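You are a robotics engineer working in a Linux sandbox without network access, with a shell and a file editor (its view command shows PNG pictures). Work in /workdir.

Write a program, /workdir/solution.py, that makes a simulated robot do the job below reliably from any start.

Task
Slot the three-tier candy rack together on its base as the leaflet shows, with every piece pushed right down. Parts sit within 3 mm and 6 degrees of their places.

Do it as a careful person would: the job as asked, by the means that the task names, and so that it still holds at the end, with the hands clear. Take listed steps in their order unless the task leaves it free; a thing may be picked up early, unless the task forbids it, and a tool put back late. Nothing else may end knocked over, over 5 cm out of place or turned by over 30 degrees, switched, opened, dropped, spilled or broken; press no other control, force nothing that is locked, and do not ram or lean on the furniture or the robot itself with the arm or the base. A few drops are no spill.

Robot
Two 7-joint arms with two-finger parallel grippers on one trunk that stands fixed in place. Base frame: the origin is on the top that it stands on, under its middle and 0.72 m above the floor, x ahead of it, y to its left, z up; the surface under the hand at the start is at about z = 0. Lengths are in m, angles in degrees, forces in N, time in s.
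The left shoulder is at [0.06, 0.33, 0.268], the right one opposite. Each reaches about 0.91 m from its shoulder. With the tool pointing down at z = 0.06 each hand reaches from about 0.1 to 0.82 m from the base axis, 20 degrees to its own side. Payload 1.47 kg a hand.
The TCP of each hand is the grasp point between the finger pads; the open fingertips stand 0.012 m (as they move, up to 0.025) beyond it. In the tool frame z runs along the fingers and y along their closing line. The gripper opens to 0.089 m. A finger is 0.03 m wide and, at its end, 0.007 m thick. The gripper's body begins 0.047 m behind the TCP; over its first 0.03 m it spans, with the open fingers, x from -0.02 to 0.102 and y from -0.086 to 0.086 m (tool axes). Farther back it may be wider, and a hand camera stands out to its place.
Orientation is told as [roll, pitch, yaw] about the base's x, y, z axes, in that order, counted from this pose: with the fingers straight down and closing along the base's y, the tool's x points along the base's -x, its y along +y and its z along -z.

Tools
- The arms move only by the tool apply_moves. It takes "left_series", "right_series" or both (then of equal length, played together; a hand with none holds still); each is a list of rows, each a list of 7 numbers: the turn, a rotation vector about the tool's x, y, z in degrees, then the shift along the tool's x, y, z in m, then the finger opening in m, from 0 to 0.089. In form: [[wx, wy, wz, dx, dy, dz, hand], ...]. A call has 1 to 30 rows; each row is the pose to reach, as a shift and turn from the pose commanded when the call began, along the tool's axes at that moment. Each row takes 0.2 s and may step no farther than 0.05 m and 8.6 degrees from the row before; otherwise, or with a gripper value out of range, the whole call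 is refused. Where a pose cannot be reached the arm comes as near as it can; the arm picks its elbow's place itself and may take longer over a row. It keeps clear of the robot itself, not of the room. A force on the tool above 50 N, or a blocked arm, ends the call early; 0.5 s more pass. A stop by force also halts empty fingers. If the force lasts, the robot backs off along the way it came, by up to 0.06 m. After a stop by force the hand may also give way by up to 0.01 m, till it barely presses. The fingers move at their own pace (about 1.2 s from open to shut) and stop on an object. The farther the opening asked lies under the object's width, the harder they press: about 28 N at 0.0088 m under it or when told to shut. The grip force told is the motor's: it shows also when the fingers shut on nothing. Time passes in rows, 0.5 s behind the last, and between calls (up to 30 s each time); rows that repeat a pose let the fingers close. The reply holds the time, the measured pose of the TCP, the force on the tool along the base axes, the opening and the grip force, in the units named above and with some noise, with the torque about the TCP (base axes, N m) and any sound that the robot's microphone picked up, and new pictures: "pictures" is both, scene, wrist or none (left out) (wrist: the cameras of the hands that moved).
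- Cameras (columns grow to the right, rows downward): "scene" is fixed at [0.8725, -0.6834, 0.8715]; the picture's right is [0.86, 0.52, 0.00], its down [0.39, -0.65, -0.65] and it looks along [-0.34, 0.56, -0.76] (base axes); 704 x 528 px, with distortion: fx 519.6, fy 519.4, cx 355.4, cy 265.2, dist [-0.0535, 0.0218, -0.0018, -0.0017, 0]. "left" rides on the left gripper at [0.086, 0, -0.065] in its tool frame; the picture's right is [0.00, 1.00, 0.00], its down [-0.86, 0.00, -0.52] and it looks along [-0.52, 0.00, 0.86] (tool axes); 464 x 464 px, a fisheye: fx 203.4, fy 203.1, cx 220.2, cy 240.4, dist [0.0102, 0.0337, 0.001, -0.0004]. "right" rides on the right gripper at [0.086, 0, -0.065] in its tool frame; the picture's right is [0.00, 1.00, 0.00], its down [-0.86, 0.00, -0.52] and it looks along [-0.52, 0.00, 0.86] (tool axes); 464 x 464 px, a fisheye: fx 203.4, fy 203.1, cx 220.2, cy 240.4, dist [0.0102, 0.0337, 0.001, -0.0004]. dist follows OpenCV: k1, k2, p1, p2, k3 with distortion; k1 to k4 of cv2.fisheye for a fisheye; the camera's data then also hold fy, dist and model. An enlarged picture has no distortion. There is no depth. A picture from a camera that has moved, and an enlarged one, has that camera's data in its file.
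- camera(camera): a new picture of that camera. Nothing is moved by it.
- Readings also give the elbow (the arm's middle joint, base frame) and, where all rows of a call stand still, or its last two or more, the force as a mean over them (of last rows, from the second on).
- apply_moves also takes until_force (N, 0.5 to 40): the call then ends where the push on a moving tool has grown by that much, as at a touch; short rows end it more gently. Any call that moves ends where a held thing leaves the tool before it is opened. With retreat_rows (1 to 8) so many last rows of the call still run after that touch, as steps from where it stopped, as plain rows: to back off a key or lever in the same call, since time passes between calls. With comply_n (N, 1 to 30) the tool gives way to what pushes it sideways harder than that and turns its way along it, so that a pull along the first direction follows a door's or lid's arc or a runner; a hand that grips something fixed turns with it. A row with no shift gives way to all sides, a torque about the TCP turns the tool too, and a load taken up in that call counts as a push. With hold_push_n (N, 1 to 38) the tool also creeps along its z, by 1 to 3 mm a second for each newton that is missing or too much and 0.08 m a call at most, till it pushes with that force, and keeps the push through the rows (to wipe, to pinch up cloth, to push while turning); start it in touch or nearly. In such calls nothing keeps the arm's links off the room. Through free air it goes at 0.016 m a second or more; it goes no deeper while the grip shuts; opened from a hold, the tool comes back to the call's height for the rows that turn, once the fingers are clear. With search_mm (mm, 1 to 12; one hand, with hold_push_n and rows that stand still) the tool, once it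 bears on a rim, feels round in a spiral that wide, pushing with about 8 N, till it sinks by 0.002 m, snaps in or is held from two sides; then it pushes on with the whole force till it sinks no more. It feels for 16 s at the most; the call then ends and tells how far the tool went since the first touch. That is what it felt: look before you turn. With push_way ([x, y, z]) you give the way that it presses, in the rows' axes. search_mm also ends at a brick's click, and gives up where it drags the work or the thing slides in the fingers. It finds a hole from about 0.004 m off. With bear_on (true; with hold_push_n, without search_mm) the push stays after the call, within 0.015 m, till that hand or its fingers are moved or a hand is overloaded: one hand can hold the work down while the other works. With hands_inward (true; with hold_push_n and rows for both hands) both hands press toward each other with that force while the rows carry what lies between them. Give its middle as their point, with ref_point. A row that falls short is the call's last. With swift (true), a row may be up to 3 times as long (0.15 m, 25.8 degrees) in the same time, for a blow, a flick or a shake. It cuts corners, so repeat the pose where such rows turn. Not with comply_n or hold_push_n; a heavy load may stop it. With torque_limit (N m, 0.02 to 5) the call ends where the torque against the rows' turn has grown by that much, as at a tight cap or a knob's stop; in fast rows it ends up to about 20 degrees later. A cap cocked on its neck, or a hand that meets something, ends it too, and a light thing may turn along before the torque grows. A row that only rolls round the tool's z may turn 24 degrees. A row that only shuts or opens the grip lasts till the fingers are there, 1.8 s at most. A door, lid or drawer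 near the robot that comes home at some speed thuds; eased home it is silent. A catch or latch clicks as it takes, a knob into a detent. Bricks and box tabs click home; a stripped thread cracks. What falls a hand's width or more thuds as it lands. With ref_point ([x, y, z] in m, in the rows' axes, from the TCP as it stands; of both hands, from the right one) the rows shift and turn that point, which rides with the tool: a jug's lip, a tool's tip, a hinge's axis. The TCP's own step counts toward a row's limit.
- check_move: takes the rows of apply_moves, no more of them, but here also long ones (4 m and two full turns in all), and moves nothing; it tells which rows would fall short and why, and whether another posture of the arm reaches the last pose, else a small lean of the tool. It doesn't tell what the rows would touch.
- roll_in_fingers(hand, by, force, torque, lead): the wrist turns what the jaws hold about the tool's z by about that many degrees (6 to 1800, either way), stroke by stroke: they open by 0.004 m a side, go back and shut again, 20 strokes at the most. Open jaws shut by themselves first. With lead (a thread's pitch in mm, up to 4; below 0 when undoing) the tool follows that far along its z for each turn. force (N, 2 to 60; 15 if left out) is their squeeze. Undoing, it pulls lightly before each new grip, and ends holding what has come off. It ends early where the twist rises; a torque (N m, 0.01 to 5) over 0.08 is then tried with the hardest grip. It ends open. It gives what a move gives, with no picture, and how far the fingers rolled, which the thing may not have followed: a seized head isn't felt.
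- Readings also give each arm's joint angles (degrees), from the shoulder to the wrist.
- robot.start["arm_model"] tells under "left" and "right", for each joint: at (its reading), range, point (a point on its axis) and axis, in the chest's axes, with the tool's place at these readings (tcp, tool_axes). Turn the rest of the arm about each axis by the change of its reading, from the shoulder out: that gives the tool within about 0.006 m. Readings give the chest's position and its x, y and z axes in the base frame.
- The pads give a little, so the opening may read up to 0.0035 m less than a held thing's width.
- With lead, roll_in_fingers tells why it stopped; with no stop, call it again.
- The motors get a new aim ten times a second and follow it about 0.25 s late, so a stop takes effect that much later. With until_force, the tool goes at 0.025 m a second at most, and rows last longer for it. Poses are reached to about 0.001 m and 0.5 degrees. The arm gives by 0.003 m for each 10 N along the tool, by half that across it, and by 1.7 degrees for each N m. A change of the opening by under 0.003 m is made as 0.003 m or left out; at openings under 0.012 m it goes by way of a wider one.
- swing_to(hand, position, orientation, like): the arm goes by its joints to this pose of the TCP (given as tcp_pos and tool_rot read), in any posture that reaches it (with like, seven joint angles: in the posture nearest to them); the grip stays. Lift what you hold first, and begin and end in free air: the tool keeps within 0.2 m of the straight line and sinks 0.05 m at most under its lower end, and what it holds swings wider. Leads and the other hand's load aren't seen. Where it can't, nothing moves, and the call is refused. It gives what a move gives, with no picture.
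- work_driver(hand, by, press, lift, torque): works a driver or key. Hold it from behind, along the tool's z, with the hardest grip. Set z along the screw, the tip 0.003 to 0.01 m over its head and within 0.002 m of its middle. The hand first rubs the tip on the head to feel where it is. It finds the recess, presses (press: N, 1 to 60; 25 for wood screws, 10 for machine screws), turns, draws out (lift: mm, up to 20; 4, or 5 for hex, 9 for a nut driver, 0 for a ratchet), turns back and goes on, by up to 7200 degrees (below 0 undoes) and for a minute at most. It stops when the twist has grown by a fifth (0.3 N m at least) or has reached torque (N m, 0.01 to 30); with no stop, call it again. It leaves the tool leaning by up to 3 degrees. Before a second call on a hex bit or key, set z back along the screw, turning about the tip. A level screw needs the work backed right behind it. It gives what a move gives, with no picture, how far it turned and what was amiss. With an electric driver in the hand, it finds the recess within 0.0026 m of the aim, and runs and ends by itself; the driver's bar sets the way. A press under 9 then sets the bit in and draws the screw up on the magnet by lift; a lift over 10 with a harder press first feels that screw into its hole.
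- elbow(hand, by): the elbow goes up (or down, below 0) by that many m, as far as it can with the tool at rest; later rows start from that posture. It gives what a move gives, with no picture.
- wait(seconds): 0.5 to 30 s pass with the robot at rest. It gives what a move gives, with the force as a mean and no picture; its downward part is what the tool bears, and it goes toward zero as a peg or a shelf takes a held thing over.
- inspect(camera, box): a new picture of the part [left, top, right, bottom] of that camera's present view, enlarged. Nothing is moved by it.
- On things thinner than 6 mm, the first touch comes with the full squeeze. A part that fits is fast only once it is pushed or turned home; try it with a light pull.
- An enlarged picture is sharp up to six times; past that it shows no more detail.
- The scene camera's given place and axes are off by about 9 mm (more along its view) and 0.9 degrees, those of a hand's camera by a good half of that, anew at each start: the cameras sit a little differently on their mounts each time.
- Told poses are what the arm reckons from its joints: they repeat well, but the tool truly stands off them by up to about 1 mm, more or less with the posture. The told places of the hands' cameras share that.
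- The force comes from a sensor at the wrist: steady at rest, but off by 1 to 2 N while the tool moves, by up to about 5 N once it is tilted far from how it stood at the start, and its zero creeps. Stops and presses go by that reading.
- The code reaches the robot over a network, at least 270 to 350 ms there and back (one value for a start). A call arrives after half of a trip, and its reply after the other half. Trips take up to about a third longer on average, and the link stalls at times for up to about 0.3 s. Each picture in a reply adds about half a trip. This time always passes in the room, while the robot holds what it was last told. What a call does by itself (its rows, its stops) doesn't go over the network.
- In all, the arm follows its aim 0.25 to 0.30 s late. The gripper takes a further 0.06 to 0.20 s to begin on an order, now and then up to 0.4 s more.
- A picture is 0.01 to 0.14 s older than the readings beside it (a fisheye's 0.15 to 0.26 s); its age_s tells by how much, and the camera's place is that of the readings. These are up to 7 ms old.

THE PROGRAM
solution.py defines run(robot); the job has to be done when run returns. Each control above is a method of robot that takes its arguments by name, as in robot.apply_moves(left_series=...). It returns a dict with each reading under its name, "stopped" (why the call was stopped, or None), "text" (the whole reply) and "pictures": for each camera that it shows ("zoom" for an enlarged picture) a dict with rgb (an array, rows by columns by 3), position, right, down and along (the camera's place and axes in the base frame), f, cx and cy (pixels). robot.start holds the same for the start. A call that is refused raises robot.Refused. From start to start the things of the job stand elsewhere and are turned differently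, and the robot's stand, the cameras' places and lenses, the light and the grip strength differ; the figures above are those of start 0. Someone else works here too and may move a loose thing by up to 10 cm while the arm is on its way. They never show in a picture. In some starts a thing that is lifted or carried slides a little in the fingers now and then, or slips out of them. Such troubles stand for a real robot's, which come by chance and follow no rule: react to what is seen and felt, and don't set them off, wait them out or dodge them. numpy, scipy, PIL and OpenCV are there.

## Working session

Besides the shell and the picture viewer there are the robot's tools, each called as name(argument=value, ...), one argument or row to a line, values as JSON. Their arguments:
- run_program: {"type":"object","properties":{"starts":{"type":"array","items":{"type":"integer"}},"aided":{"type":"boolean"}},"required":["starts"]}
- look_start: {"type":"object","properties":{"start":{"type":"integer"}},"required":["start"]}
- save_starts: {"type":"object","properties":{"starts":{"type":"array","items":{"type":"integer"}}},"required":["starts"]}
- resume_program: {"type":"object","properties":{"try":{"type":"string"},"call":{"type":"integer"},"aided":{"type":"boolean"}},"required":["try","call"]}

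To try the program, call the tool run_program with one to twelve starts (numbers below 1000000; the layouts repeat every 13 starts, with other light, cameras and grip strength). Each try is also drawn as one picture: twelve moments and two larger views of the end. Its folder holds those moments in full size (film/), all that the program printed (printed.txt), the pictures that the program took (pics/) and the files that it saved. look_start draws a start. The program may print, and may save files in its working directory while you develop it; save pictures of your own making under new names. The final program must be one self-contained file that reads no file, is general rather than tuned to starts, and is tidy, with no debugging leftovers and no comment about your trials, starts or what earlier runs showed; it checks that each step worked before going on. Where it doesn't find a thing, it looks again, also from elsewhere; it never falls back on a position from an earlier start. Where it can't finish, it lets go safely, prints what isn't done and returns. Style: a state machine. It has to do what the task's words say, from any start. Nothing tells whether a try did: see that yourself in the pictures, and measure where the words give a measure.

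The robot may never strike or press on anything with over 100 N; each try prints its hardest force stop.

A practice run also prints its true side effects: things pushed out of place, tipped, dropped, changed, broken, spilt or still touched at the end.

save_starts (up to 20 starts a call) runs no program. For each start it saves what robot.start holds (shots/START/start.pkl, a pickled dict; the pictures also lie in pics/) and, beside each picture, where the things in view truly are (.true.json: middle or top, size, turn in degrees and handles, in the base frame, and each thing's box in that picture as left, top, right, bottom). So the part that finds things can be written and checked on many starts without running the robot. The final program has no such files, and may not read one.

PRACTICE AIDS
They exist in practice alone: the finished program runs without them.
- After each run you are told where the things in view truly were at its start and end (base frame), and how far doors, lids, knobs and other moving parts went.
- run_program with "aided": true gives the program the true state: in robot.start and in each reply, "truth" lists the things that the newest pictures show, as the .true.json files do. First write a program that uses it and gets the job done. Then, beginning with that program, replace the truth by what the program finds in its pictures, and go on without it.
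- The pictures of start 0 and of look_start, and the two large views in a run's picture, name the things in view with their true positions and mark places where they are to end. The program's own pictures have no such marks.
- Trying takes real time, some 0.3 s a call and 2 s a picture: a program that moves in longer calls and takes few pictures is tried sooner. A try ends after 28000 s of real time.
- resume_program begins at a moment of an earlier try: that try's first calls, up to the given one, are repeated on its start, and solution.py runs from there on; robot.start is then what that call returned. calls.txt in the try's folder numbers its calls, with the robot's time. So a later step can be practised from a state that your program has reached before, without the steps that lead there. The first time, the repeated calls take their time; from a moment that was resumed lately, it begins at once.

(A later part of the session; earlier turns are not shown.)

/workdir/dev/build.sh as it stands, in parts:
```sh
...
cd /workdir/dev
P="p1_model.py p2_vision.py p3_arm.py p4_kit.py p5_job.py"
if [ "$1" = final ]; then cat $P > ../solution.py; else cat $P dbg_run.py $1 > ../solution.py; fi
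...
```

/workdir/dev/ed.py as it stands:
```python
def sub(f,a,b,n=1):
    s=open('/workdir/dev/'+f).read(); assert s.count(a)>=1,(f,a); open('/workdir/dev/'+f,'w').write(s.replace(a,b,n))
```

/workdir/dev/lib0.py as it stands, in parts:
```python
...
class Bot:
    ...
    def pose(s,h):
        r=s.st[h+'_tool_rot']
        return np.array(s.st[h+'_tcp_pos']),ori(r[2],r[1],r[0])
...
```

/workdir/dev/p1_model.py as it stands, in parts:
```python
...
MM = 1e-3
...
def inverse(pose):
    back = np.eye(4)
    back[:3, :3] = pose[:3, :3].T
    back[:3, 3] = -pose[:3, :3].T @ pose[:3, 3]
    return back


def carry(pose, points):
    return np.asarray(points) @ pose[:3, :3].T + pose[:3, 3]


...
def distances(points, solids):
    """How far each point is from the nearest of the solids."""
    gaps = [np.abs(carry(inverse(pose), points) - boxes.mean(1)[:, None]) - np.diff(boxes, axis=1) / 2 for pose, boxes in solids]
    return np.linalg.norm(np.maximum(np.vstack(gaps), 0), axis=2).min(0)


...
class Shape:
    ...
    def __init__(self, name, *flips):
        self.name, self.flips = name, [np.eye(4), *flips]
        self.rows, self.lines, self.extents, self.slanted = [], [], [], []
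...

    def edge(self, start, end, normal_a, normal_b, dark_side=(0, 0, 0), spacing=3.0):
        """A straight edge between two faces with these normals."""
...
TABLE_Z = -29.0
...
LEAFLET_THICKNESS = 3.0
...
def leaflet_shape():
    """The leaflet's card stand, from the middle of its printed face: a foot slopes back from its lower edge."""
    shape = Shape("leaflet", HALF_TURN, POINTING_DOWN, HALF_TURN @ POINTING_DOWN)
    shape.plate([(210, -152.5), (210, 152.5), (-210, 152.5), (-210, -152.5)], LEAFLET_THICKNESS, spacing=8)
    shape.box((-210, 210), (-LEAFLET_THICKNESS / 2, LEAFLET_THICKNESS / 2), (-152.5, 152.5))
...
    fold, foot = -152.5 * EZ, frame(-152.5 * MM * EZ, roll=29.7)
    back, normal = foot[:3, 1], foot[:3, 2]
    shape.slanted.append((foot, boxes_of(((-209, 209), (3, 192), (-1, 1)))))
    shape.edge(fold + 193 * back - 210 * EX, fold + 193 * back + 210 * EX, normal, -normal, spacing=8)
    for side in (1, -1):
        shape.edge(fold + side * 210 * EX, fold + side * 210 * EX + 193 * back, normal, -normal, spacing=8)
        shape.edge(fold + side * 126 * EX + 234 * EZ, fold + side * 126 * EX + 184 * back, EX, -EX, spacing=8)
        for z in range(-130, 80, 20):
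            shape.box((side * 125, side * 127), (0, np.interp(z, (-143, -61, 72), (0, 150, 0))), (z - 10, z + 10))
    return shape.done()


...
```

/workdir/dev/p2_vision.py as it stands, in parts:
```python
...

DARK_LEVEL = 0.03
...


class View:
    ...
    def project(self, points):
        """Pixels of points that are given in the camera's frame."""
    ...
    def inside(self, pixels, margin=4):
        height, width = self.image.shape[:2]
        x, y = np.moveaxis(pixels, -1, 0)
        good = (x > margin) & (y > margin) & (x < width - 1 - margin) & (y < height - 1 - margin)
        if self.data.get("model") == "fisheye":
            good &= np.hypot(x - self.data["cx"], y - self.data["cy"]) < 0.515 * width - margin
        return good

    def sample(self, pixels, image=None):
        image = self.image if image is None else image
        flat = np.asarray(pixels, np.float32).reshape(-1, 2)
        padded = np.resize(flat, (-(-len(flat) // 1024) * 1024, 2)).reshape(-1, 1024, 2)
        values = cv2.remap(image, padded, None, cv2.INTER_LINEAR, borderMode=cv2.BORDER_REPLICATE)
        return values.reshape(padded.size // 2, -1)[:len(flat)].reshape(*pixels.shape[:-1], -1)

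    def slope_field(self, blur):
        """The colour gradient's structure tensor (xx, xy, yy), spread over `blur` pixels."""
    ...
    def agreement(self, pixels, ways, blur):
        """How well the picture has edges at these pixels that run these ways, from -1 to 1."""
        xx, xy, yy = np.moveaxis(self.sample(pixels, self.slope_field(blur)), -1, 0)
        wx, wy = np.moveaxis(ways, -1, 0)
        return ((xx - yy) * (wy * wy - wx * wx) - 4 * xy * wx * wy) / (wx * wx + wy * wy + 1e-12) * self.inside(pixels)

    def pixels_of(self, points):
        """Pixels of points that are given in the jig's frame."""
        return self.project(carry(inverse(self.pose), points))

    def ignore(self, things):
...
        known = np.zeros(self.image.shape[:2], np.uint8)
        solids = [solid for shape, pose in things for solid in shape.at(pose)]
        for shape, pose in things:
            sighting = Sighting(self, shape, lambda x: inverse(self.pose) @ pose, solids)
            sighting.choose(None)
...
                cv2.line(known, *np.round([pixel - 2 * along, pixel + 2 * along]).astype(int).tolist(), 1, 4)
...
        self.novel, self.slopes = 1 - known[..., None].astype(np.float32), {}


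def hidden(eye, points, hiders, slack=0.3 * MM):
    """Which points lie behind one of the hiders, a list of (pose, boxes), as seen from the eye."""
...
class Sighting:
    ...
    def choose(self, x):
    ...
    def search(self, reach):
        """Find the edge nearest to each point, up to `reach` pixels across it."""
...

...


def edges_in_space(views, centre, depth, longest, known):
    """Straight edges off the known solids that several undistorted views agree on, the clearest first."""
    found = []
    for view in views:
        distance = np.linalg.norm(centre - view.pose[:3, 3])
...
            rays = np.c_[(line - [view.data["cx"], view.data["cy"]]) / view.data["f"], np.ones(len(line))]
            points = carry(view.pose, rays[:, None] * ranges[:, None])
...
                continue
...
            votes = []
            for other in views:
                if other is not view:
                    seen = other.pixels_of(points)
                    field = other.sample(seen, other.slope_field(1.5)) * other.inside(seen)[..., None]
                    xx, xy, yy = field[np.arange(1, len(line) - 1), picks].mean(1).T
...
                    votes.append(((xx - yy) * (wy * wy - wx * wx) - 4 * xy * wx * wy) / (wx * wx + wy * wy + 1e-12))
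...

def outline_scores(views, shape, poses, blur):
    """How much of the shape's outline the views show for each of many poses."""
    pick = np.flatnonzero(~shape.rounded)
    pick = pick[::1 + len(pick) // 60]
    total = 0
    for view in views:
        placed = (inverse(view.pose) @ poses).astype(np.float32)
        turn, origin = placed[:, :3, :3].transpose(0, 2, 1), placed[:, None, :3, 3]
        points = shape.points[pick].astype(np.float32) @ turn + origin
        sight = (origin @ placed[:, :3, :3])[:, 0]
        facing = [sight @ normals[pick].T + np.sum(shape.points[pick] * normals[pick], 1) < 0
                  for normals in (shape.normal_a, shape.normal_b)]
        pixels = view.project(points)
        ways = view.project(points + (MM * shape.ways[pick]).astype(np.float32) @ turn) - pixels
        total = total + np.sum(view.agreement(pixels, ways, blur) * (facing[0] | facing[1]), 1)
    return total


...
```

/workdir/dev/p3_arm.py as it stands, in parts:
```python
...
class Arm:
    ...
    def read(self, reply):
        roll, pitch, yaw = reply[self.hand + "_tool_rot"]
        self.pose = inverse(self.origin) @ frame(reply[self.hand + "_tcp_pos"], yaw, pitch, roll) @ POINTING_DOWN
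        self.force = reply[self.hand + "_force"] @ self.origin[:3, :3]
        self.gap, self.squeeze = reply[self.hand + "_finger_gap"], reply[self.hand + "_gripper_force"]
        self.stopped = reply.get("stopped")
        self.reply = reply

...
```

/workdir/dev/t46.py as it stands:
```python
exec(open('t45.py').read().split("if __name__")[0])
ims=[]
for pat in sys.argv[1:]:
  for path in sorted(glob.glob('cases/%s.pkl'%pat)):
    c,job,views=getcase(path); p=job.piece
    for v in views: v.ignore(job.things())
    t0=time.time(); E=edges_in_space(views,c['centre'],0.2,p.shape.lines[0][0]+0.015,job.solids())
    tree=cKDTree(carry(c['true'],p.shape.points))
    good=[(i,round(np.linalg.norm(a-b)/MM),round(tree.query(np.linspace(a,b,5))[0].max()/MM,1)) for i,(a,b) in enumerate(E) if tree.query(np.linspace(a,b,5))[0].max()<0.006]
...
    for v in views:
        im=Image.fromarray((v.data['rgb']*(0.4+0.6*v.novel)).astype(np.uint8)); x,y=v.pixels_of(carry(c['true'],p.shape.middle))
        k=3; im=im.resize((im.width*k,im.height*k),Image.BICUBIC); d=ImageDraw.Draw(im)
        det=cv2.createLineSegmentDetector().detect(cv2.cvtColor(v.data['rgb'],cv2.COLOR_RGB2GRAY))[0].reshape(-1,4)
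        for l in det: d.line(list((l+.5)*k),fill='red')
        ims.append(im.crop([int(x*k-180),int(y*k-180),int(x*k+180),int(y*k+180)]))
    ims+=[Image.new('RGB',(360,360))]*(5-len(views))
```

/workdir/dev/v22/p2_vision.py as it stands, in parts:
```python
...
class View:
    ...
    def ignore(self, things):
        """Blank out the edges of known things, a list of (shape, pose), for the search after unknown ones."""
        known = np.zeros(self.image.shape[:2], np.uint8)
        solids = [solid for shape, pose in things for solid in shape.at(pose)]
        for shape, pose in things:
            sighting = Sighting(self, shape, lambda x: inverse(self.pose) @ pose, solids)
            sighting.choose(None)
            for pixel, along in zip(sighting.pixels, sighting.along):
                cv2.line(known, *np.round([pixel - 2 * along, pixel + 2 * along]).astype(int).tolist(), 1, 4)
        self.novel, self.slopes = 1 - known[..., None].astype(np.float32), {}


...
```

```bash
cd /workdir/dev; python - <<'E'
s=open('p2_vision.py').read()
a=s.index('def edges_in_space'); b=s.index('def outline_scores')
new='''def segments(view, longest):
    """The ends of the clearest unexplained straight edges in a picture, in brightness or in colour."""
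    red, green, blue = np.moveaxis(np.sqrt(view.image), -1, 0)
    detector = cv2.createLineSegmentDetector(quant=1.0)
    found = [detector.detect(np.clip(255 * level, 0, 255).astype(np.uint8))[0]
             for level in (green, 0.2 + 1.5 * (red - blue) / (red + blue + 0.2))]
    ends = np.vstack([np.zeros((0, 4))] + [part.reshape(-1, 4) for part in found if part is not None]).reshape(-1, 2, 2)
    spans = ends[:, 1:] - ends[:, :1]
    lengths = np.linalg.norm(spans[:, 0], axis=1)
    clarity = view.agreement(ends[:, :1] + STATIONS[:, None] * spans, spans, 1.5).mean(1)
    merit = clarity * lengths * (lengths < longest)
    return ends[np.argsort(-merit)[:min(LINES, np.sum(merit > 0.5))]]


def edges_in_space(views, centre, depth, longest, known):
    """Straight edges off the known solids that several undistorted views agree on, the clearest first."""
    found = []
    for view in views:
        distance = np.linalg.norm(centre - view.pose[:3, 3])
        ranges, step = np.linspace(max(0.85 * distance - depth, 0.05), distance + depth, STEPS, retstep=True)
        first, last = np.nonzero(np.abs(ranges - ranges[:, None]) < 0.85 * longest)
        for start, end in segments(view, longest / (0.6 * distance) * view.data["f"]):
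            line = start + np.r_[0, STATIONS, 1][:, None] * (end - start)
            rays = np.c_[(line - [view.data["cx"], view.data["cy"]]) / view.data["f"], np.ones(len(line))]
            points = carry(view.pose, rays[:, None] * ranges[:, None])
            within = (points[..., 2] > (TABLE_Z - 4) * MM) & (np.linalg.norm(points - centre, axis=2) < 1.2 * depth + longest / 2)
            i, j = (index[within[0, first] & within[-1, last]] for index in (first, last))
            lengths = np.linalg.norm(points[0, i] - points[-1, j], axis=1)
            keep = (lengths < longest) & (np.abs(i - j) * step < 0.85 * lengths)
            i, j, lengths = i[keep], j[keep], lengths[keep]
            if not len(i):
                continue
            picks = np.round((1 / ((1 - STATIONS) / ranges[i, None] + STATIONS / ranges[j, None]) - ranges[0]) / step).astype(int)
            votes = []
            for other in views:
                if other is not view:
                    seen = other.pixels_of(points)
                    field = other.sample(seen, other.slope_field(1.5)) * other.inside(seen)[..., None]
                    xx, xy, yy = field[np.arange(1, len(line) - 1), picks].mean(1).T
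                    wx, wy = (seen[-1, j] - seen[0, i]).T
                    votes.append(((xx - yy) * (wy * wy - wx * wx) - 4 * xy * wx * wy) / (wx * wx + wy * wy + 1e-12))
            votes = np.sort(votes, axis=0)[:-1].mean(0)
            best = votes.argmax()
            a, b = points[0, i[best]], points[-1, j[best]]
            if distances(np.linspace(a, b, 3), known).max() > 2.5 * MM:
                found.append((votes[best] * np.sqrt(lengths[best]), a, b))
    return [edge[1:] for edge in sorted(found, key=lambda edge: -edge[0])]


'''
s=s[:a]+new+s[b:]
s=s.replace('DARK_LEVEL = 0.03\n','DARK_LEVEL = 0.03\nSTATIONS = np.linspace(0.08, 0.92, 7)\nLINES, STEPS = 140, 200\n')
s=s.replace('''            sighting.choose(None)
            for pixel, along in zip(sighting.pixels, sighting.along):
                cv2.line(known, *np.round([pixel - 2 * along, pixel + 2 * along]).astype(int).tolist(), 1, 4)
''','''            sighting.choose(None)
            sighting.search(3)
            for pixel, along in zip([*sighting.pixels, *sighting.target], 2 * [*sighting.along]):
                cv2.line(known, *np.round([pixel - 2 * along, pixel + 2 * along]).astype(int).tolist(), 1, 4)
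            spots = carry(pose, shape.printed)
            spots = carry(inverse(self.pose), spots[~hidden(self.pose[:3, 3], spots, solids)])
            for pixel, depth in zip(self.project(spots), spots[:, 2]):
                if depth > 0.05:
                    cv2.circle(known, np.round(pixel).astype(int).tolist(), int(0.007 / depth * self.data["f"]) + 1, 1, -1)
''')
s=s.replace('"""Blank out the edges of known things,','"""Blank out the edges and the print of known things,')
open('p2_vision.py','w').write(s)
exec(open('ed.py').read())
sub('p1_model.py','''        self.rows, self.lines, self.extents, self.slanted = [], [], [], []
''','''        self.rows, self.lines, self.extents, self.slanted = [], [], [], []
        self.printed = np.zeros((0, 3))
''')
sub('p1_model.py','''    fold, foot = -152.5''','''    shape.printed = np.array([*itertools.product(range(-204, 205, 8), [-LEAFLET_THICKNESS / 2], range(-144, 145, 8))]) * MM
    fold, foot = -152.5''')
E
sed -i 's/^    E=edges_in_space/    t0=time.time(); E=edges_in_space/; s/print(path,len(E),good)/print(path[6:-4],len(E),[(a,b,float(c)) for a,b,c in good][:7],"t %.1f"%(time.time()-t0)); continue/; s/^mont.*//' t46.py; python t46.py '*divider*'
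```

```text
020_start48_327_divider4 579 [(5, 47, 5.1), (6, 47, 5.3), (8, 48, 4.6), (9, 51, 5.9), (10, 51, 4.4), (12, 47, 5.4), (27, 16, 2.9)] t 5.0
021_start73_320_divider5 548 [(0, 46, 2.8), (1, 44, 2.2), (2, 46, 2.3), (3, 44, 2.5), (4, 44, 1.7), (5, 46, 3.9), (6, 44, 1.7)] t 6.3
022_start40_238_divider2 530 [(50, 48, 3.4), (83, 24, 3.6), (88, 40, 4.3), (97, 31, 6.0), (98, 38, 5.2)] t 4.4
022_start40_288_divider3 571 [(0, 45, 3.0), (1, 47, 3.6), (2, 48, 4.5), (3, 47, 5.9), (6, 43, 5.7), (9, 50, 5.3), (10, 34, 3.7)] t 4.1
022_start41_247_divider1 534 [(15, 43, 3.5), (80, 42, 5.8)] t 4.4
022_start45_308_divider2 528 [(25, 30, 2.0), (29, 44, 2.2), (31, 43, 2.4), (34, 42, 1.7), (35, 37, 5.3), (36, 44, 2.2), (37, 39, 2.8)] t 5.0
022_start46_364_divider1 600 [(0, 50, 5.7), (1, 51, 5.8), (13, 51, 3.5), (15, 40, 3.1), (18, 27, 2.9)] t 4.7
023_start46_336_divider1 602 [(0, 43, 2.3), (1, 44, 2.4), (2, 44, 3.1), (3, 42, 1.6), (4, 41, 1.1), (5, 40, 1.3), (6, 37, 3.0)] t 4.3
023_start49_427_divider1 517 [(20, 39, 5.4), (40, 42, 1.7), (52, 34, 2.1), (55, 37, 5.3), (78, 46, 2.4), (84, 26, 5.9), (91, 27, 3.9)] t 5.3
023_start49_476_divider1 607 [(25, 44, 4.2), (27, 44, 1.7), (45, 42, 5.6), (70, 41, 4.6), (100, 34, 2.0), (108, 41, 4.8), (116, 25, 5.9)] t 5.4
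023_start53_274_divider3 571 [(270, 19, 3.3), (275, 14, 2.4), (299, 14, 4.2), (311, 14, 4.5), (334, 23, 2.8), (345, 15, 3.1), (355, 16, 1.2)] t 4.7
023_start53_292_divider3 596 [(139, 15, 5.4), (204, 19, 3.4), (234, 16, 2.9), (384, 22, 5.3), (419, 17, 3.6)] t 4.1
023_start53_311_divider3 522 [(298, 20, 2.5), (299, 14, 4.8), (308, 15, 4.7), (324, 20, 4.7), (334, 19, 4.2), (337, 20, 1.1), (353, 19, 1.9)] t 3.7
023_start53_368_divider3 425 [] t 2.7
023_start54_227_divider1 549 [(0, 40, 1.8), (1, 41, 2.2), (3, 42, 1.4), (4, 45, 3.4), (5, 46, 3.0), (6, 44, 2.8), (7, 37, 2.1)] t 4.9
023_start54_249_divider1 577 [(0, 41, 2.6), (1, 50, 4.1), (2, 41, 2.7), (3, 47, 4.2), (4, 39, 5.1), (5, 44, 2.7), (6, 37, 2.6)] t 4.5
023_start54_298_divider1 513 [(9, 39, 3.7), (11, 39, 3.9), (14, 45, 3.7), (15, 41, 3.0), (18, 48, 4.0), (20, 45, 2.7), (21, 45, 3.1)] t 3.7
023_start54_397_divider4 583 [(206, 41, 4.6)] t 5.2
023_start54_449_divider4 557 [(66, 29, 4.2), (121, 43, 3.1)] t 4.7
023_start54_510_divider4 449 [(3, 37, 1.3), (4, 43, 2.7), (5, 42, 5.6), (28, 30, 5.1), (41, 26, 2.4), (91, 22, 5.2)] t 3.0
023_start58_300_divider5 582 [(3, 19, 2.6), (6, 18, 1.7), (8, 23, 3.4), (10, 22, 3.2), (12, 19, 2.5), (13, 22, 3.5), (15, 24, 3.4)] t 5.2
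023_start58_321_divider5 578 [(3, 44, 2.2), (6, 46, 2.4), (7, 21, 1.0), (8, 40, 1.9), (9, 20, 0.7), (11, 22, 1.8), (12, 23, 1.8)] t 4.9
023_start58_373_divider5 559 [(0, 51, 5.9), (1, 51, 5.9), (2, 50, 5.7), (3, 50, 5.8), (5, 42, 1.7), (6, 41, 1.1), (8, 36, 2.1)] t 5.0
```

```bash
cd /workdir/dev && ls && wc -l p*.py && cat build.sh && cat p2_vision.py
```

```text
build.sh
cal8.pkl
cases
dbg.py
dbg_run.py
e1.py
e2.py
e3.py
e4.py
e5.py
e6.py
e7.py
ed.py
kin0.py
leaf_true.pkl
lib0.py
lib1.py
mkcases.py
old
p1_model.py
p2_vision.py
p3_arm.py
p4_kit.py
p5_job.py
replay.py
t1.py
t10.py
t11.py
t12.py
t13.py
t14.py
t15.py
t16.py
t17.py
t18.py
t2.py
t20.py
t21.py
t22.py
t23.py
t24.py
t25.py
t26.py
t27.py
t28.py
t29.py
t3.py
t30.py
t31.py
t32.py
t33.py
t34.py
t35.py
t36.py
t37.py
t38.py
t39.py
t4.py
t40.py
t41.py
t42.py
t43.py
t44.py
t45.py
t46.py
t5.py
t6.py
t7.py
t8.py
t9.py
v18
v22
vis0.py
x1.py
x2.py
x3.py
x4.py
x5.py
  367 p1_model.py
  415 p2_vision.py
  242 p3_arm.py
  164 p4_kit.py
  718 p5_job.py
 1906 total
#!/bin/bash
cd /workdir/dev
P="p1_model.py p2_vision.py p3_arm.py p4_kit.py p5_job.py"
if [ "$1" = final ]; then cat $P > ../solution.py; else cat $P dbg_run.py $1 > ../solution.py; fi
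python -c "import ast;ast.parse(open('/workdir/solution.py').read())" && wc -l ../solution.py


# ---------------------------------------------------------------- pictures and outline fitting

DARK_LEVEL = 0.03
STATIONS = np.linspace(0.08, 0.92, 7)
LINES, STEPS = 140, 200


class View:
    """One picture with its lens; `told` is the camera's pose as the robot reckons it."""

    def __init__(self, picture):
        self.data = picture
        self.image = cv2.GaussianBlur((picture["rgb"].astype(np.float32) / 255) ** 2, (0, 0), 0.6)
        self.told = np.eye(4)
        axes = np.array([picture["right"], picture["down"], picture["along"]]).T
        self.told[:3, :3] = Rotation.from_matrix(axes).as_matrix()
        self.told[:3, 3] = picture["position"]
        self.pose = self.told
        self.hiders, self.slopes = [], {}
        self.novel = np.ones((*self.image.shape[:2], 1), np.float32)

    def project(self, points):
        """Pixels of points that are given in the camera's frame."""
        data = self.data
        x, y, z = np.moveaxis(points, -1, 0)
        if data.get("model") == "fisheye":
            k = data["dist"]
            radius = np.hypot(x, y) + 1e-12
            angle = np.minimum(np.arctan2(radius, z), 1.6)
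            a2 = angle * angle
            scale = angle * (1 + a2 * (k[0] + a2 * (k[1] + a2 * (k[2] + a2 * k[3])))) / radius
            x, y = x * scale, y * scale
        else:
            z = np.maximum(z, 1e-4)
            x, y = np.clip(x / z, -3, 3), np.clip(y / z, -3, 3)
            if data.get("model") == "radial":
                k = data["dist"]
                r2 = x * x + y * y
                gain = 1 + r2 * (k[0] + r2 * (k[1] + r2 * k[4]))
                x, y = (x * gain + 2 * k[2] * x * y + k[3] * (r2 + 2 * x * x),
                        y * gain + k[2] * (r2 + 2 * y * y) + 2 * k[3] * x * y)
        return np.stack([data["f"] * x + data["cx"], data.get("fy", data["f"]) * y + data["cy"]], -1)

    def inside(self, pixels, margin=4):
        height, width = self.image.shape[:2]
        x, y = np.moveaxis(pixels, -1, 0)
        good = (x > margin) & (y > margin) & (x < width - 1 - margin) & (y < height - 1 - margin)
        if self.data.get("model") == "fisheye":
            good &= np.hypot(x - self.data["cx"], y - self.data["cy"]) < 0.515 * width - margin
        return good

    def sample(self, pixels, image=None):
        image = self.image if image is None else image
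        flat = np.asarray(pixels, np.float32).reshape(-1, 2)
        padded = np.resize(flat, (-(-len(flat) // 1024) * 1024, 2)).reshape(-1, 1024, 2)
        values = cv2.remap(image, padded, None, cv2.INTER_LINEAR, borderMode=cv2.BORDER_REPLICATE)
        return values.reshape(padded.size // 2, -1)[:len(flat)].reshape(*pixels.shape[:-1], -1)

    def slope_field(self, blur):
        """The colour gradient's structure tensor (xx, xy, yy), spread over `blur` pixels."""
        if blur not in self.slopes:
            level = np.log(self.image + DARK_LEVEL) / 2
            gx = cv2.Sobel(level, cv2.CV_32F, 1, 0, scale=1 / 8)
            gy = cv2.Sobel(level, cv2.CV_32F, 0, 1, scale=1 / 8)
            tensor = np.dstack([(gx * gx).mean(2), (gx * gy).mean(2), (gy * gy).mean(2)])
            strength = tensor[..., :1] + tensor[..., 2:]
            self.slopes[blur] = cv2.GaussianBlur(self.novel * tensor / (strength + 0.03 ** 2), (0, 0), blur)
        return self.slopes[blur]

    def agreement(self, pixels, ways, blur):
        """How well the picture has edges at these pixels that run these ways, from -1 to 1."""
        xx, xy, yy = np.moveaxis(self.sample(pixels, self.slope_field(blur)), -1, 0)
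        wx, wy = np.moveaxis(ways, -1, 0)
        return ((xx - yy) * (wy * wy - wx * wx) - 4 * xy * wx * wy) / (wx * wx + wy * wy + 1e-12) * self.inside(pixels)

    def pixels_of(self, points):
        """Pixels of points that are given in the jig's frame."""
        return self.project(carry(inverse(self.pose), points))

    def ignore(self, things):
        """Blank out the edges and the print of known things, a list of (shape, pose), for the search after unknown ones."""
        known = np.zeros(self.image.shape[:2], np.uint8)
        solids = [solid for shape, pose in things for solid in shape.at(pose)]
        for shape, pose in things:
            sighting = Sighting(self, shape, lambda x: inverse(self.pose) @ pose, solids)
            sighting.choose(None)
            sighting.search(3)
            for pixel, along in zip([*sighting.pixels, *sighting.target], 2 * [*sighting.along]):
                cv2.line(known, *np.round([pixel - 2 * along, pixel + 2 * along]).astype(int).tolist(), 1, 4)
            spots = carry(pose, shape.printed)
            spots = carry(inverse(self.pose), spots[~hidden(self.pose[:3, 3], spots, solids)])
            for pixel, depth in zip(self.project(spots), spots[:, 2]):
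                if depth > 0.05:
                    cv2.circle(known, np.round(pixel).astype(int).tolist(), int(0.007 / depth * self.data["f"]) + 1, 1, -1)
        self.novel, self.slopes = 1 - known[..., None].astype(np.float32), {}


def hidden(eye, points, hiders, slack=0.3 * MM):
    """Which points lie behind one of the hiders, a list of (pose, boxes), as seen from the eye."""
    blocked = np.zeros(len(points), bool)
    for pose, boxes in hiders:
        back = inverse(pose)
        origin = carry(back, eye)
        rays = carry(back, points) - origin
        rays[np.abs(rays) < 1e-9] = 1e-9
        a = (boxes[:, None, 0] + slack - origin) / rays
        b = (boxes[:, None, 1] - slack - origin) / rays
        enter, leave = np.minimum(a, b).max(2), np.maximum(a, b).min(2)
        blocked |= ((enter < leave) & (leave > 0) & (enter < 0.995)).any(0)
    return blocked


class Sighting:
    """The edge points of a shape that one view should show, and where the picture really has them.

    `place(x)` gives the shape's pose in the camera's frame for the unknowns x.
    """

    def __init__(self, view, shape, place, others=()):
        self.view, self.shape, self.place = view, shape, place
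        to_camera = inverse(view.pose)
        self.hiders = [(to_camera @ pose, boxes) for pose, boxes in list(others) + view.hiders]

    def choose(self, x):
        shape, view, pose = self.shape, self.view, self.place(x)
        points = carry(pose, shape.points)
        rays = points / np.linalg.norm(points, axis=1)[:, None]
        facing_a = -np.sum(rays * (shape.normal_a @ pose[:3, :3].T), 1)
        facing_b = -np.sum(rays * (shape.normal_b @ pose[:3, :3].T), 1)
        pixels = view.project(points)
        along = view.project(points + MM * shape.ways @ pose[:3, :3].T) - pixels
        scale = np.linalg.norm(along, axis=1)
        good = np.where(shape.rounded, facing_a * facing_b < 0, np.maximum(facing_a, facing_b) > 0.12)
        good &= view.inside(pixels) & (scale > 0.2) & (points[:, 2] > 0.005)
        index = np.flatnonzero(good)
        index = index[~hidden(np.zeros(3), points[index], self.hiders + shape.at(pose))]
        self.index, self.points, self.pixels = index, shape.points[index], pixels[index]
        self.along = along[index] / scale[index, None]
        self.across = self.along[:, ::-1] * [1, -1]
        dark = view.project(points[index] + MM * shape.dark[index] @ pose[:3, :3].T) - self.pixels
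        self.darker = np.sign(np.round(np.sum(dark * self.across, 1), 6))
        self.share = np.clip(scale[index] * 1.5, 0.3, 1)
        self.novel = view.novel[(*np.round(self.pixels[:, ::-1]).astype(int).T, 0)]

    def search(self, reach):
        """Find the edge nearest to each point, up to `reach` pixels across it."""
        count = len(self.points)
        self.weight, self.target = np.zeros(count), self.pixels
        if not count:
            return
        steps = np.arange(-reach - 1.5, reach + 1.51, 0.5)
        line = self.pixels[:, None] + steps[:, None] * self.across[:, None]
        profile = sum(self.view.sample(line + s * self.along[:, None]) for s in (-1, 0, 1)) / 3
        slope = profile[:, 2:] - profile[:, :-2]
        strength = np.where(self.darker[:, None] != 0, np.maximum(-self.darker[:, None] * slope.mean(2), 0),
                            np.sqrt((slope ** 2).mean(2)))
        before, middle, after = strength[:, :-2], strength[:, 1:-1], strength[:, 2:]
        offsets = steps[2:-2]
        contrast = middle / (profile[:, 2:-2].mean(2) + DARK_LEVEL) / 2
        merit = np.where((middle >= before) & (middle > after), np.sqrt(contrast), 0) * np.exp(-(offsets / reach) ** 2)
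        rows, best = np.arange(count), merit.argmax(1)
        a, b, c = before[rows, best], middle[rows, best], after[rows, best]
        offset = offsets[best] + 0.25 * np.clip((c - a) / np.maximum(2 * b - a - c, 1e-9), -1, 1)
        self.target = self.pixels + offset[:, None] * self.across
        self.weight = (merit[rows, best] > 0) * np.clip((contrast[rows, best] - 0.008) / 0.04, 0, 1) * self.share

    def misses(self, x):
        return np.sum((self.view.project(carry(self.place(x), self.points)) - self.target) * self.across, 1)

    def confirmed(self, x):
        return (self.weight > 0.15 * self.share) & (np.abs(self.misses(x)) < 0.8)

    def scores(self, candidates, blur):
        """How well the picture's edges agree with the outline for each candidate of the unknowns."""
        if not len(self.points):
            return np.zeros(len(candidates))
        pick = slice(None, None, 1 + len(self.points) * len(candidates) // 500000)
        poses = np.array([self.place(x) for x in candidates])
        pixels = self.view.project(self.points[pick] @ poses[:, :3, :3].transpose(0, 2, 1) + poses[:, None, :3, 3])
        return self.view.agreement(pixels, self.along[pick], blur) @ self.share[pick] * pick.step


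def fit(sightings, x, spread, reaches=(4, 2.5, 1.5, 1.5), prior=None):
    """Adjust the unknowns until the outlines lie on the picture's edges; returns them and their errors.

    `spread` tells how far each unknown may plausibly be from `prior`; those with none stay as they are.
    """
    x, spread = np.array(x, float), np.array(spread, float)
    prior = x.copy() if prior is None else np.array(prior, float)
    free = np.flatnonzero(spread > 0)
    for reach in reaches:
        for sighting in sightings:
            sighting.choose(x)
            sighting.search(reach)
        trust = np.concatenate([s.weight for s in sightings])
        for _ in range(3):
            misses = np.concatenate([s.misses(x) for s in sightings])
            slopes = np.array([np.concatenate([s.misses(x + 0.01 * np.eye(len(x))[i]) for s in sightings]) - misses
                               for i in free]).T / 0.01
            weight = trust / (1 + (misses / (0.25 * reach)) ** 2) ** 2 / 0.7 ** 2
            normal = slopes.T @ (slopes * weight[:, None]) + np.diag(spread[free] ** -2)
            x[free] -= np.linalg.solve(normal, slopes.T @ (weight * misses) + (x - prior)[free] / spread[free] ** 2)
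    errors = np.zeros(len(x))
    errors[free] = np.sqrt(np.diag(np.linalg.inv(normal)))
    return x, errors


def grid(x, spans):
    """All combinations of steps round x; `spans` maps an unknown's index to (range, step)."""
    axes = [np.arange(-round(span / step), round(span / step) + 1) * step for span, step in spans.values()]
    candidates = np.tile(np.array(x, float), (int(np.prod([len(a) for a in axes])), 1))
    candidates[:, list(spans)] += np.stack(np.meshgrid(*axes, indexing="ij"), -1).reshape(len(candidates), -1)
    return candidates


def best_of(sightings, candidates, blur):
    total = np.zeros(len(candidates))
    for sighting in sightings:
        sighting.choose(candidates[len(candidates) // 2])
        total += sighting.scores(candidates, blur)
    return candidates[total.argmax()]


def support(sightings, x):
    """The part of the expected outline that the pictures confirm."""
    return float(sum(s.confirmed(x) @ s.share for s in sightings) / max(sum(s.share.sum() for s in sightings), 1e-9))


def plan_view(view, centre, half, cell):
    """Edge fields of the picture as laid onto the level plane through `centre`: two for lines, two for slopes."""
    steps = np.arange(-half, half + 1) * cell
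    plane = np.dstack([*np.meshgrid(steps, steps), np.zeros((len(steps), len(steps)))]) + centre
    points = carry(inverse(view.pose), plane)
    pixels = view.project(points)
    seen = cv2.erode((view.inside(pixels) & (points[..., 2] > 0)).astype(np.uint8), np.ones((3, 3)))
    level = np.log(view.sample(pixels) + DARK_LEVEL) / 2
    gx, gy = (cv2.Sobel(level, cv2.CV_32F, *order, scale=1 / 8) for order in ((1, 0), (0, 1)))
    xx, xy, yy = (gx * gx).mean(2), (gx * gy).mean(2), (gy * gy).mean(2)
    power = xx + yy + 0.015 ** 2
    root = np.sqrt(xx + yy + 0.06 ** 2)
    return [field * seen for field in ((xx - yy) / power, 2 * xy / power, gx.mean(2) / root, gy.mean(2) / root)]


def scan(view, shape, pose, reach, turns, count=4, cell=2 * MM):
    """The likeliest poses of a shape that has been shifted by up to `reach` and turned by one of `turns`."""
    rotation, centre = pose[:3, :3], pose[:3, 3]
    upward = np.maximum(shape.normal_a @ rotation[2], shape.normal_b @ rotation[2]) > 0.95
    keep = upward & (np.abs(shape.ways @ rotation[2]) < 0.2)
    points, ways, dark = (v[keep] @ rotation.T for v in (shape.points, shape.ways, shape.dark))
    radius = int(np.hypot(points[:, 0], points[:, 1]).max() / cell) + 3
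    half = int(reach / cell) + radius
    levels = np.round(points[:, 2] / (4 * MM))
    fields = {level: plan_view(view, centre + EZ * points[levels == level, 2].mean(), half, cell)
              for level in np.unique(levels)}
    peaks = []
    for turn in turns:
        spin = frame(yaw=turn)[:3, :3]
        column, row = np.round((points @ spin.T)[:, :2] / cell).astype(int).T + radius
        (wx, wy), (dx, dy) = (ways @ spin.T).T[:2], (dark @ spin.T).T[:2]
        plain = ~dark.any(1)
        weights = [plain * (wy * wy - wx * wx), plain * -2 * wx * wy, -2 * dx, -2 * dy]
        total = 0
        for level, level_fields in fields.items():
            for field, weight in zip(level_fields, weights):
                kernel = np.zeros((2 * radius + 1, 2 * radius + 1), np.float32)
                np.add.at(kernel, (row, column), weight * (levels == level))
                if kernel.any():
                    total = total + cv2.filter2D(field, -1, kernel)[radius:-radius, radius:-radius]
        total = cv2.GaussianBlur(total, (0, 0), 0.8)
        rows, columns = np.nonzero(total == cv2.dilate(total, np.ones((11, 11))))
        for i in np.argsort(-total[rows, columns])[:count]:
            peaks.append((total[rows[i], columns[i]], turn, (np.array([columns[i], rows[i]]) - half + radius) * cell))
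    best = []
    for _, turn, shift in sorted(peaks, key=lambda peak: -peak[0]):
        if all(np.linalg.norm(shift - other) > 0.02 or abs(wrap(turn - other_turn)) > 15 for other_turn, other in best):
            best.append((turn, shift))
    return [frame(centre + [*shift, 0], turn) @ frame(-centre) @ pose for turn, shift in best[:count]]


class Match:
    """A shape fitted to some views, starting from a pose.

    `spread` is in mm and degrees along the shape's own axes; `spans` asks for a grid search beforehand.
    `evidence` weighs the confirmed against the missing outline, leaving out the edges of known things.
    """

    def __init__(self, views, shape, pose, spread, others=(), spans=None, reaches=(4, 2.5, 1.5, 1.5)):
        self.sightings = [Sighting(view, shape, lambda x, view=view: inverse(view.pose) @ pose @ nudge(x), others)
                          for view in views]
        start = best_of(self.sightings, grid(np.zeros(6), spans), 1.0) if spans else np.zeros(6)
        self.change, self.errors = fit(self.sightings, start, spread, reaches)
        self.shape, self.pose = shape, pose @ nudge(self.change)
        self.seen = max(len(s.points) for s in self.sightings) / len(shape.points)
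        self.support = support(self.sightings, self.change)
        self.evidence = sum((3 * s.confirmed(self.change) - 2) @ (s.share * s.novel) for s in self.sightings) / len(shape.points)
        confirmed = np.concatenate([s.confirmed(self.change)[s.darker != 0] for s in self.sightings])
        self.slots = confirmed.mean() if len(confirmed) else 0.0


def hand_eye(views, guess):
    """The camera's mount and the base's pose that explain several views of the base, and how well they do."""
    close = views[1:-1]
    seen = [Match([view], BASE, guess, (10, 10, 15, 0.5, 0.5, 2), spans={0: (21, 3), 1: (21, 3), 2: (20, 5)}).pose
            for view in close]
    slopes = np.vstack([np.hstack([-view.pose[:3, :3], guess[:3, :3]]) for view in close])
    offsets = np.concatenate([pose[:3, 3] - guess[:3, 3] for pose in seen]) / MM
    shifts = np.linalg.solve(slopes.T @ slopes + np.diag([0.1] * 3 + [0.001] * 3), slopes.T @ offsets)
    turn = np.mean([wrap(heading(pose) - heading(guess)) for pose in seen])
    sightings = [Sighting(view, BASE, lambda x, view=view: inverse(view.pose @ nudge(x[:6])) @ guess @ nudge(x[6:]))
                 for view in views]
    x, _ = fit(sightings, np.r_[shifts[:3], 0, 0, 0, shifts[3:], 0, 0, turn],
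               (6, 6, 6, 0.7, 0.7, 0.7, 15, 15, 20, 0.1, 0.1, 3), (6, 4, 2.5, 1.5, 1.5), np.zeros(12))
    return support(sightings, x), CAMERA_MOUNT @ nudge(x[:6]), guess @ nudge(x[6:])


def segments(view, longest):
    """The ends of the clearest unexplained straight edges in a picture, in brightness or in colour."""
    red, green, blue = np.moveaxis(np.sqrt(view.image), -1, 0)
    detector = cv2.createLineSegmentDetector(quant=1.0)
    found = [detector.detect(np.clip(255 * level, 0, 255).astype(np.uint8))[0]
             for level in (green, 0.2 + 1.5 * (red - blue) / (red + blue + 0.2))]
    ends = np.vstack([np.zeros((0, 4))] + [part.reshape(-1, 4) for part in found if part is not None]).reshape(-1, 2, 2)
    spans = ends[:, 1:] - ends[:, :1]
    lengths = np.linalg.norm(spans[:, 0], axis=1)
    clarity = view.agreement(ends[:, :1] + STATIONS[:, None] * spans, spans, 1.5).mean(1)
    merit = clarity * lengths * (lengths < longest)
    return ends[np.argsort(-merit)[:min(LINES, np.sum(merit > 0.5))]]


def edges_in_space(views, centre, depth, longest, known):
    """Straight edges off the known solids that several undistorted views agree on, the clearest first."""
    found = []
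    for view in views:
        distance = np.linalg.norm(centre - view.pose[:3, 3])
        ranges, step = np.linspace(max(0.85 * distance - depth, 0.05), distance + depth, STEPS, retstep=True)
        first, last = np.nonzero(np.abs(ranges - ranges[:, None]) < 0.85 * longest)
        for start, end in segments(view, longest / (0.6 * distance) * view.data["f"]):
            line = start + np.r_[0, STATIONS, 1][:, None] * (end - start)
            rays = np.c_[(line - [view.data["cx"], view.data["cy"]]) / view.data["f"], np.ones(len(line))]
            points = carry(view.pose, rays[:, None] * ranges[:, None])
            within = (points[..., 2] > (TABLE_Z - 4) * MM) & (np.linalg.norm(points - centre, axis=2) < 1.2 * depth + longest / 2)
            i, j = (index[within[0, first] & within[-1, last]] for index in (first, last))
            lengths = np.linalg.norm(points[0, i] - points[-1, j], axis=1)
            keep = (lengths < longest) & (np.abs(i - j) * step < 0.85 * lengths)
            i, j, lengths = i[keep], j[keep], lengths[keep]
            if not len(i):
                continue
            picks = np.round((1 / ((1 - STATIONS) / ranges[i, None] + STATIONS / ranges[j, None]) - ranges[0]) / step).astype(int)
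            votes = []
            for other in views:
                if other is not view:
                    seen = other.pixels_of(points)
                    field = other.sample(seen, other.slope_field(1.5)) * other.inside(seen)[..., None]
                    xx, xy, yy = field[np.arange(1, len(line) - 1), picks].mean(1).T
                    wx, wy = (seen[-1, j] - seen[0, i]).T
                    votes.append(((xx - yy) * (wy * wy - wx * wx) - 4 * xy * wx * wy) / (wx * wx + wy * wy + 1e-12))
            votes = np.sort(votes, axis=0)[:-1].mean(0)
            best = votes.argmax()
            a, b = points[0, i[best]], points[-1, j[best]]
            if distances(np.linspace(a, b, 3), known).max() > 2.5 * MM:
                found.append((votes[best] * np.sqrt(lengths[best]), a, b))
    return [edge[1:] for edge in sorted(found, key=lambda edge: -edge[0])]


def outline_scores(views, shape, poses, blur):
    """How much of the shape's outline the views show for each of many poses."""
    pick = np.flatnonzero(~shape.rounded)
    pick = pick[::1 + len(pick) // 60]
    total = 0
    for view in views:
        placed = (inverse(view.pose) @ poses).astype(np.float32)
        turn, origin = placed[:, :3, :3].transpose(0, 2, 1), placed[:, None, :3, 3]
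        points = shape.points[pick].astype(np.float32) @ turn + origin
        sight = (origin @ placed[:, :3, :3])[:, 0]
        facing = [sight @ normals[pick].T + np.sum(shape.points[pick] * normals[pick], 1) < 0
                  for normals in (shape.normal_a, shape.normal_b)]
        pixels = view.project(points)
        ways = view.project(points + (MM * shape.ways[pick]).astype(np.float32) @ turn) - pixels
        total = total + np.sum(view.agreement(pixels, ways, blur) * (facing[0] | facing[1]), 1)
    return total


def likely_poses(views, shape, centre, depth, known, count=28):
    """Poses of a shape anyhow in space: each clear edge is tried as each of its long edges, rolled all round."""
    rolls = np.array([frame(yaw=angle) for angle in range(0, 360, 5)])
    hint = np.array([0.31, 0.57, 0.76])
    ranked = []
    for a, b in edges_in_space(views, centre, depth, shape.lines[0][0] + 0.015, known)[:60]:
        poses = np.vstack([pointing(seen, b - a, hint) @ rolls @ inverse(pointing(own, q - p, hint))
                           for length, *ends in shape.lines if length + 0.015 > np.linalg.norm(b - a)
                           for p, q in (ends, ends[::-1]) for seen, own in ((a, p), (b, q))])
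        poses = poses[(poses[:, 2, :3] @ shape.points[::20].T).min(1) + poses[:, 2, 3] > (TABLE_Z - 8) * MM]
        if len(poses):
            ranked += list(poses[np.argsort(-outline_scores(views, shape, poses, 3.0))[:5]])
    if not ranked:
        return []
    poses, middle, dice = np.array(ranked), frame(shape.middle), np.random.default_rng(0)
    for blur, size in ((3.0, 2.0), (3.0, 1.5), (1.5, 1.0), (1.5, 0.7)):
        steps = dice.normal(size=(40, 6)) * np.repeat([size, size * MM / shape.radius / DEG], 3)
        trials = poses[:, None] @ np.array([middle @ nudge(step) @ inverse(middle) for step in [np.zeros(6), *steps]])
        scores = outline_scores(views, shape, trials.reshape(-1, 4, 4), blur).reshape(len(poses), -1)
        poses = trials[np.arange(len(poses)), scores.argmax(1)]
    best = []
    for pose in poses[np.argsort(-scores.max(1))]:
        if (len(best) < count and np.mean(distances(carry(pose, shape.points[::8]), known) < MM) < 0.55
                and all(misfit(shape, pose, other) > 2 * MM for other in best)):
            best.append(pose)
    return best


def misfit(shape, a, b):
    """The mean distance between the shape's outlines at two poses, whichever way round it lies."""
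    return cKDTree(carry(a, shape.points)).query(carry(b, shape.points[::4]))[0].mean()
```

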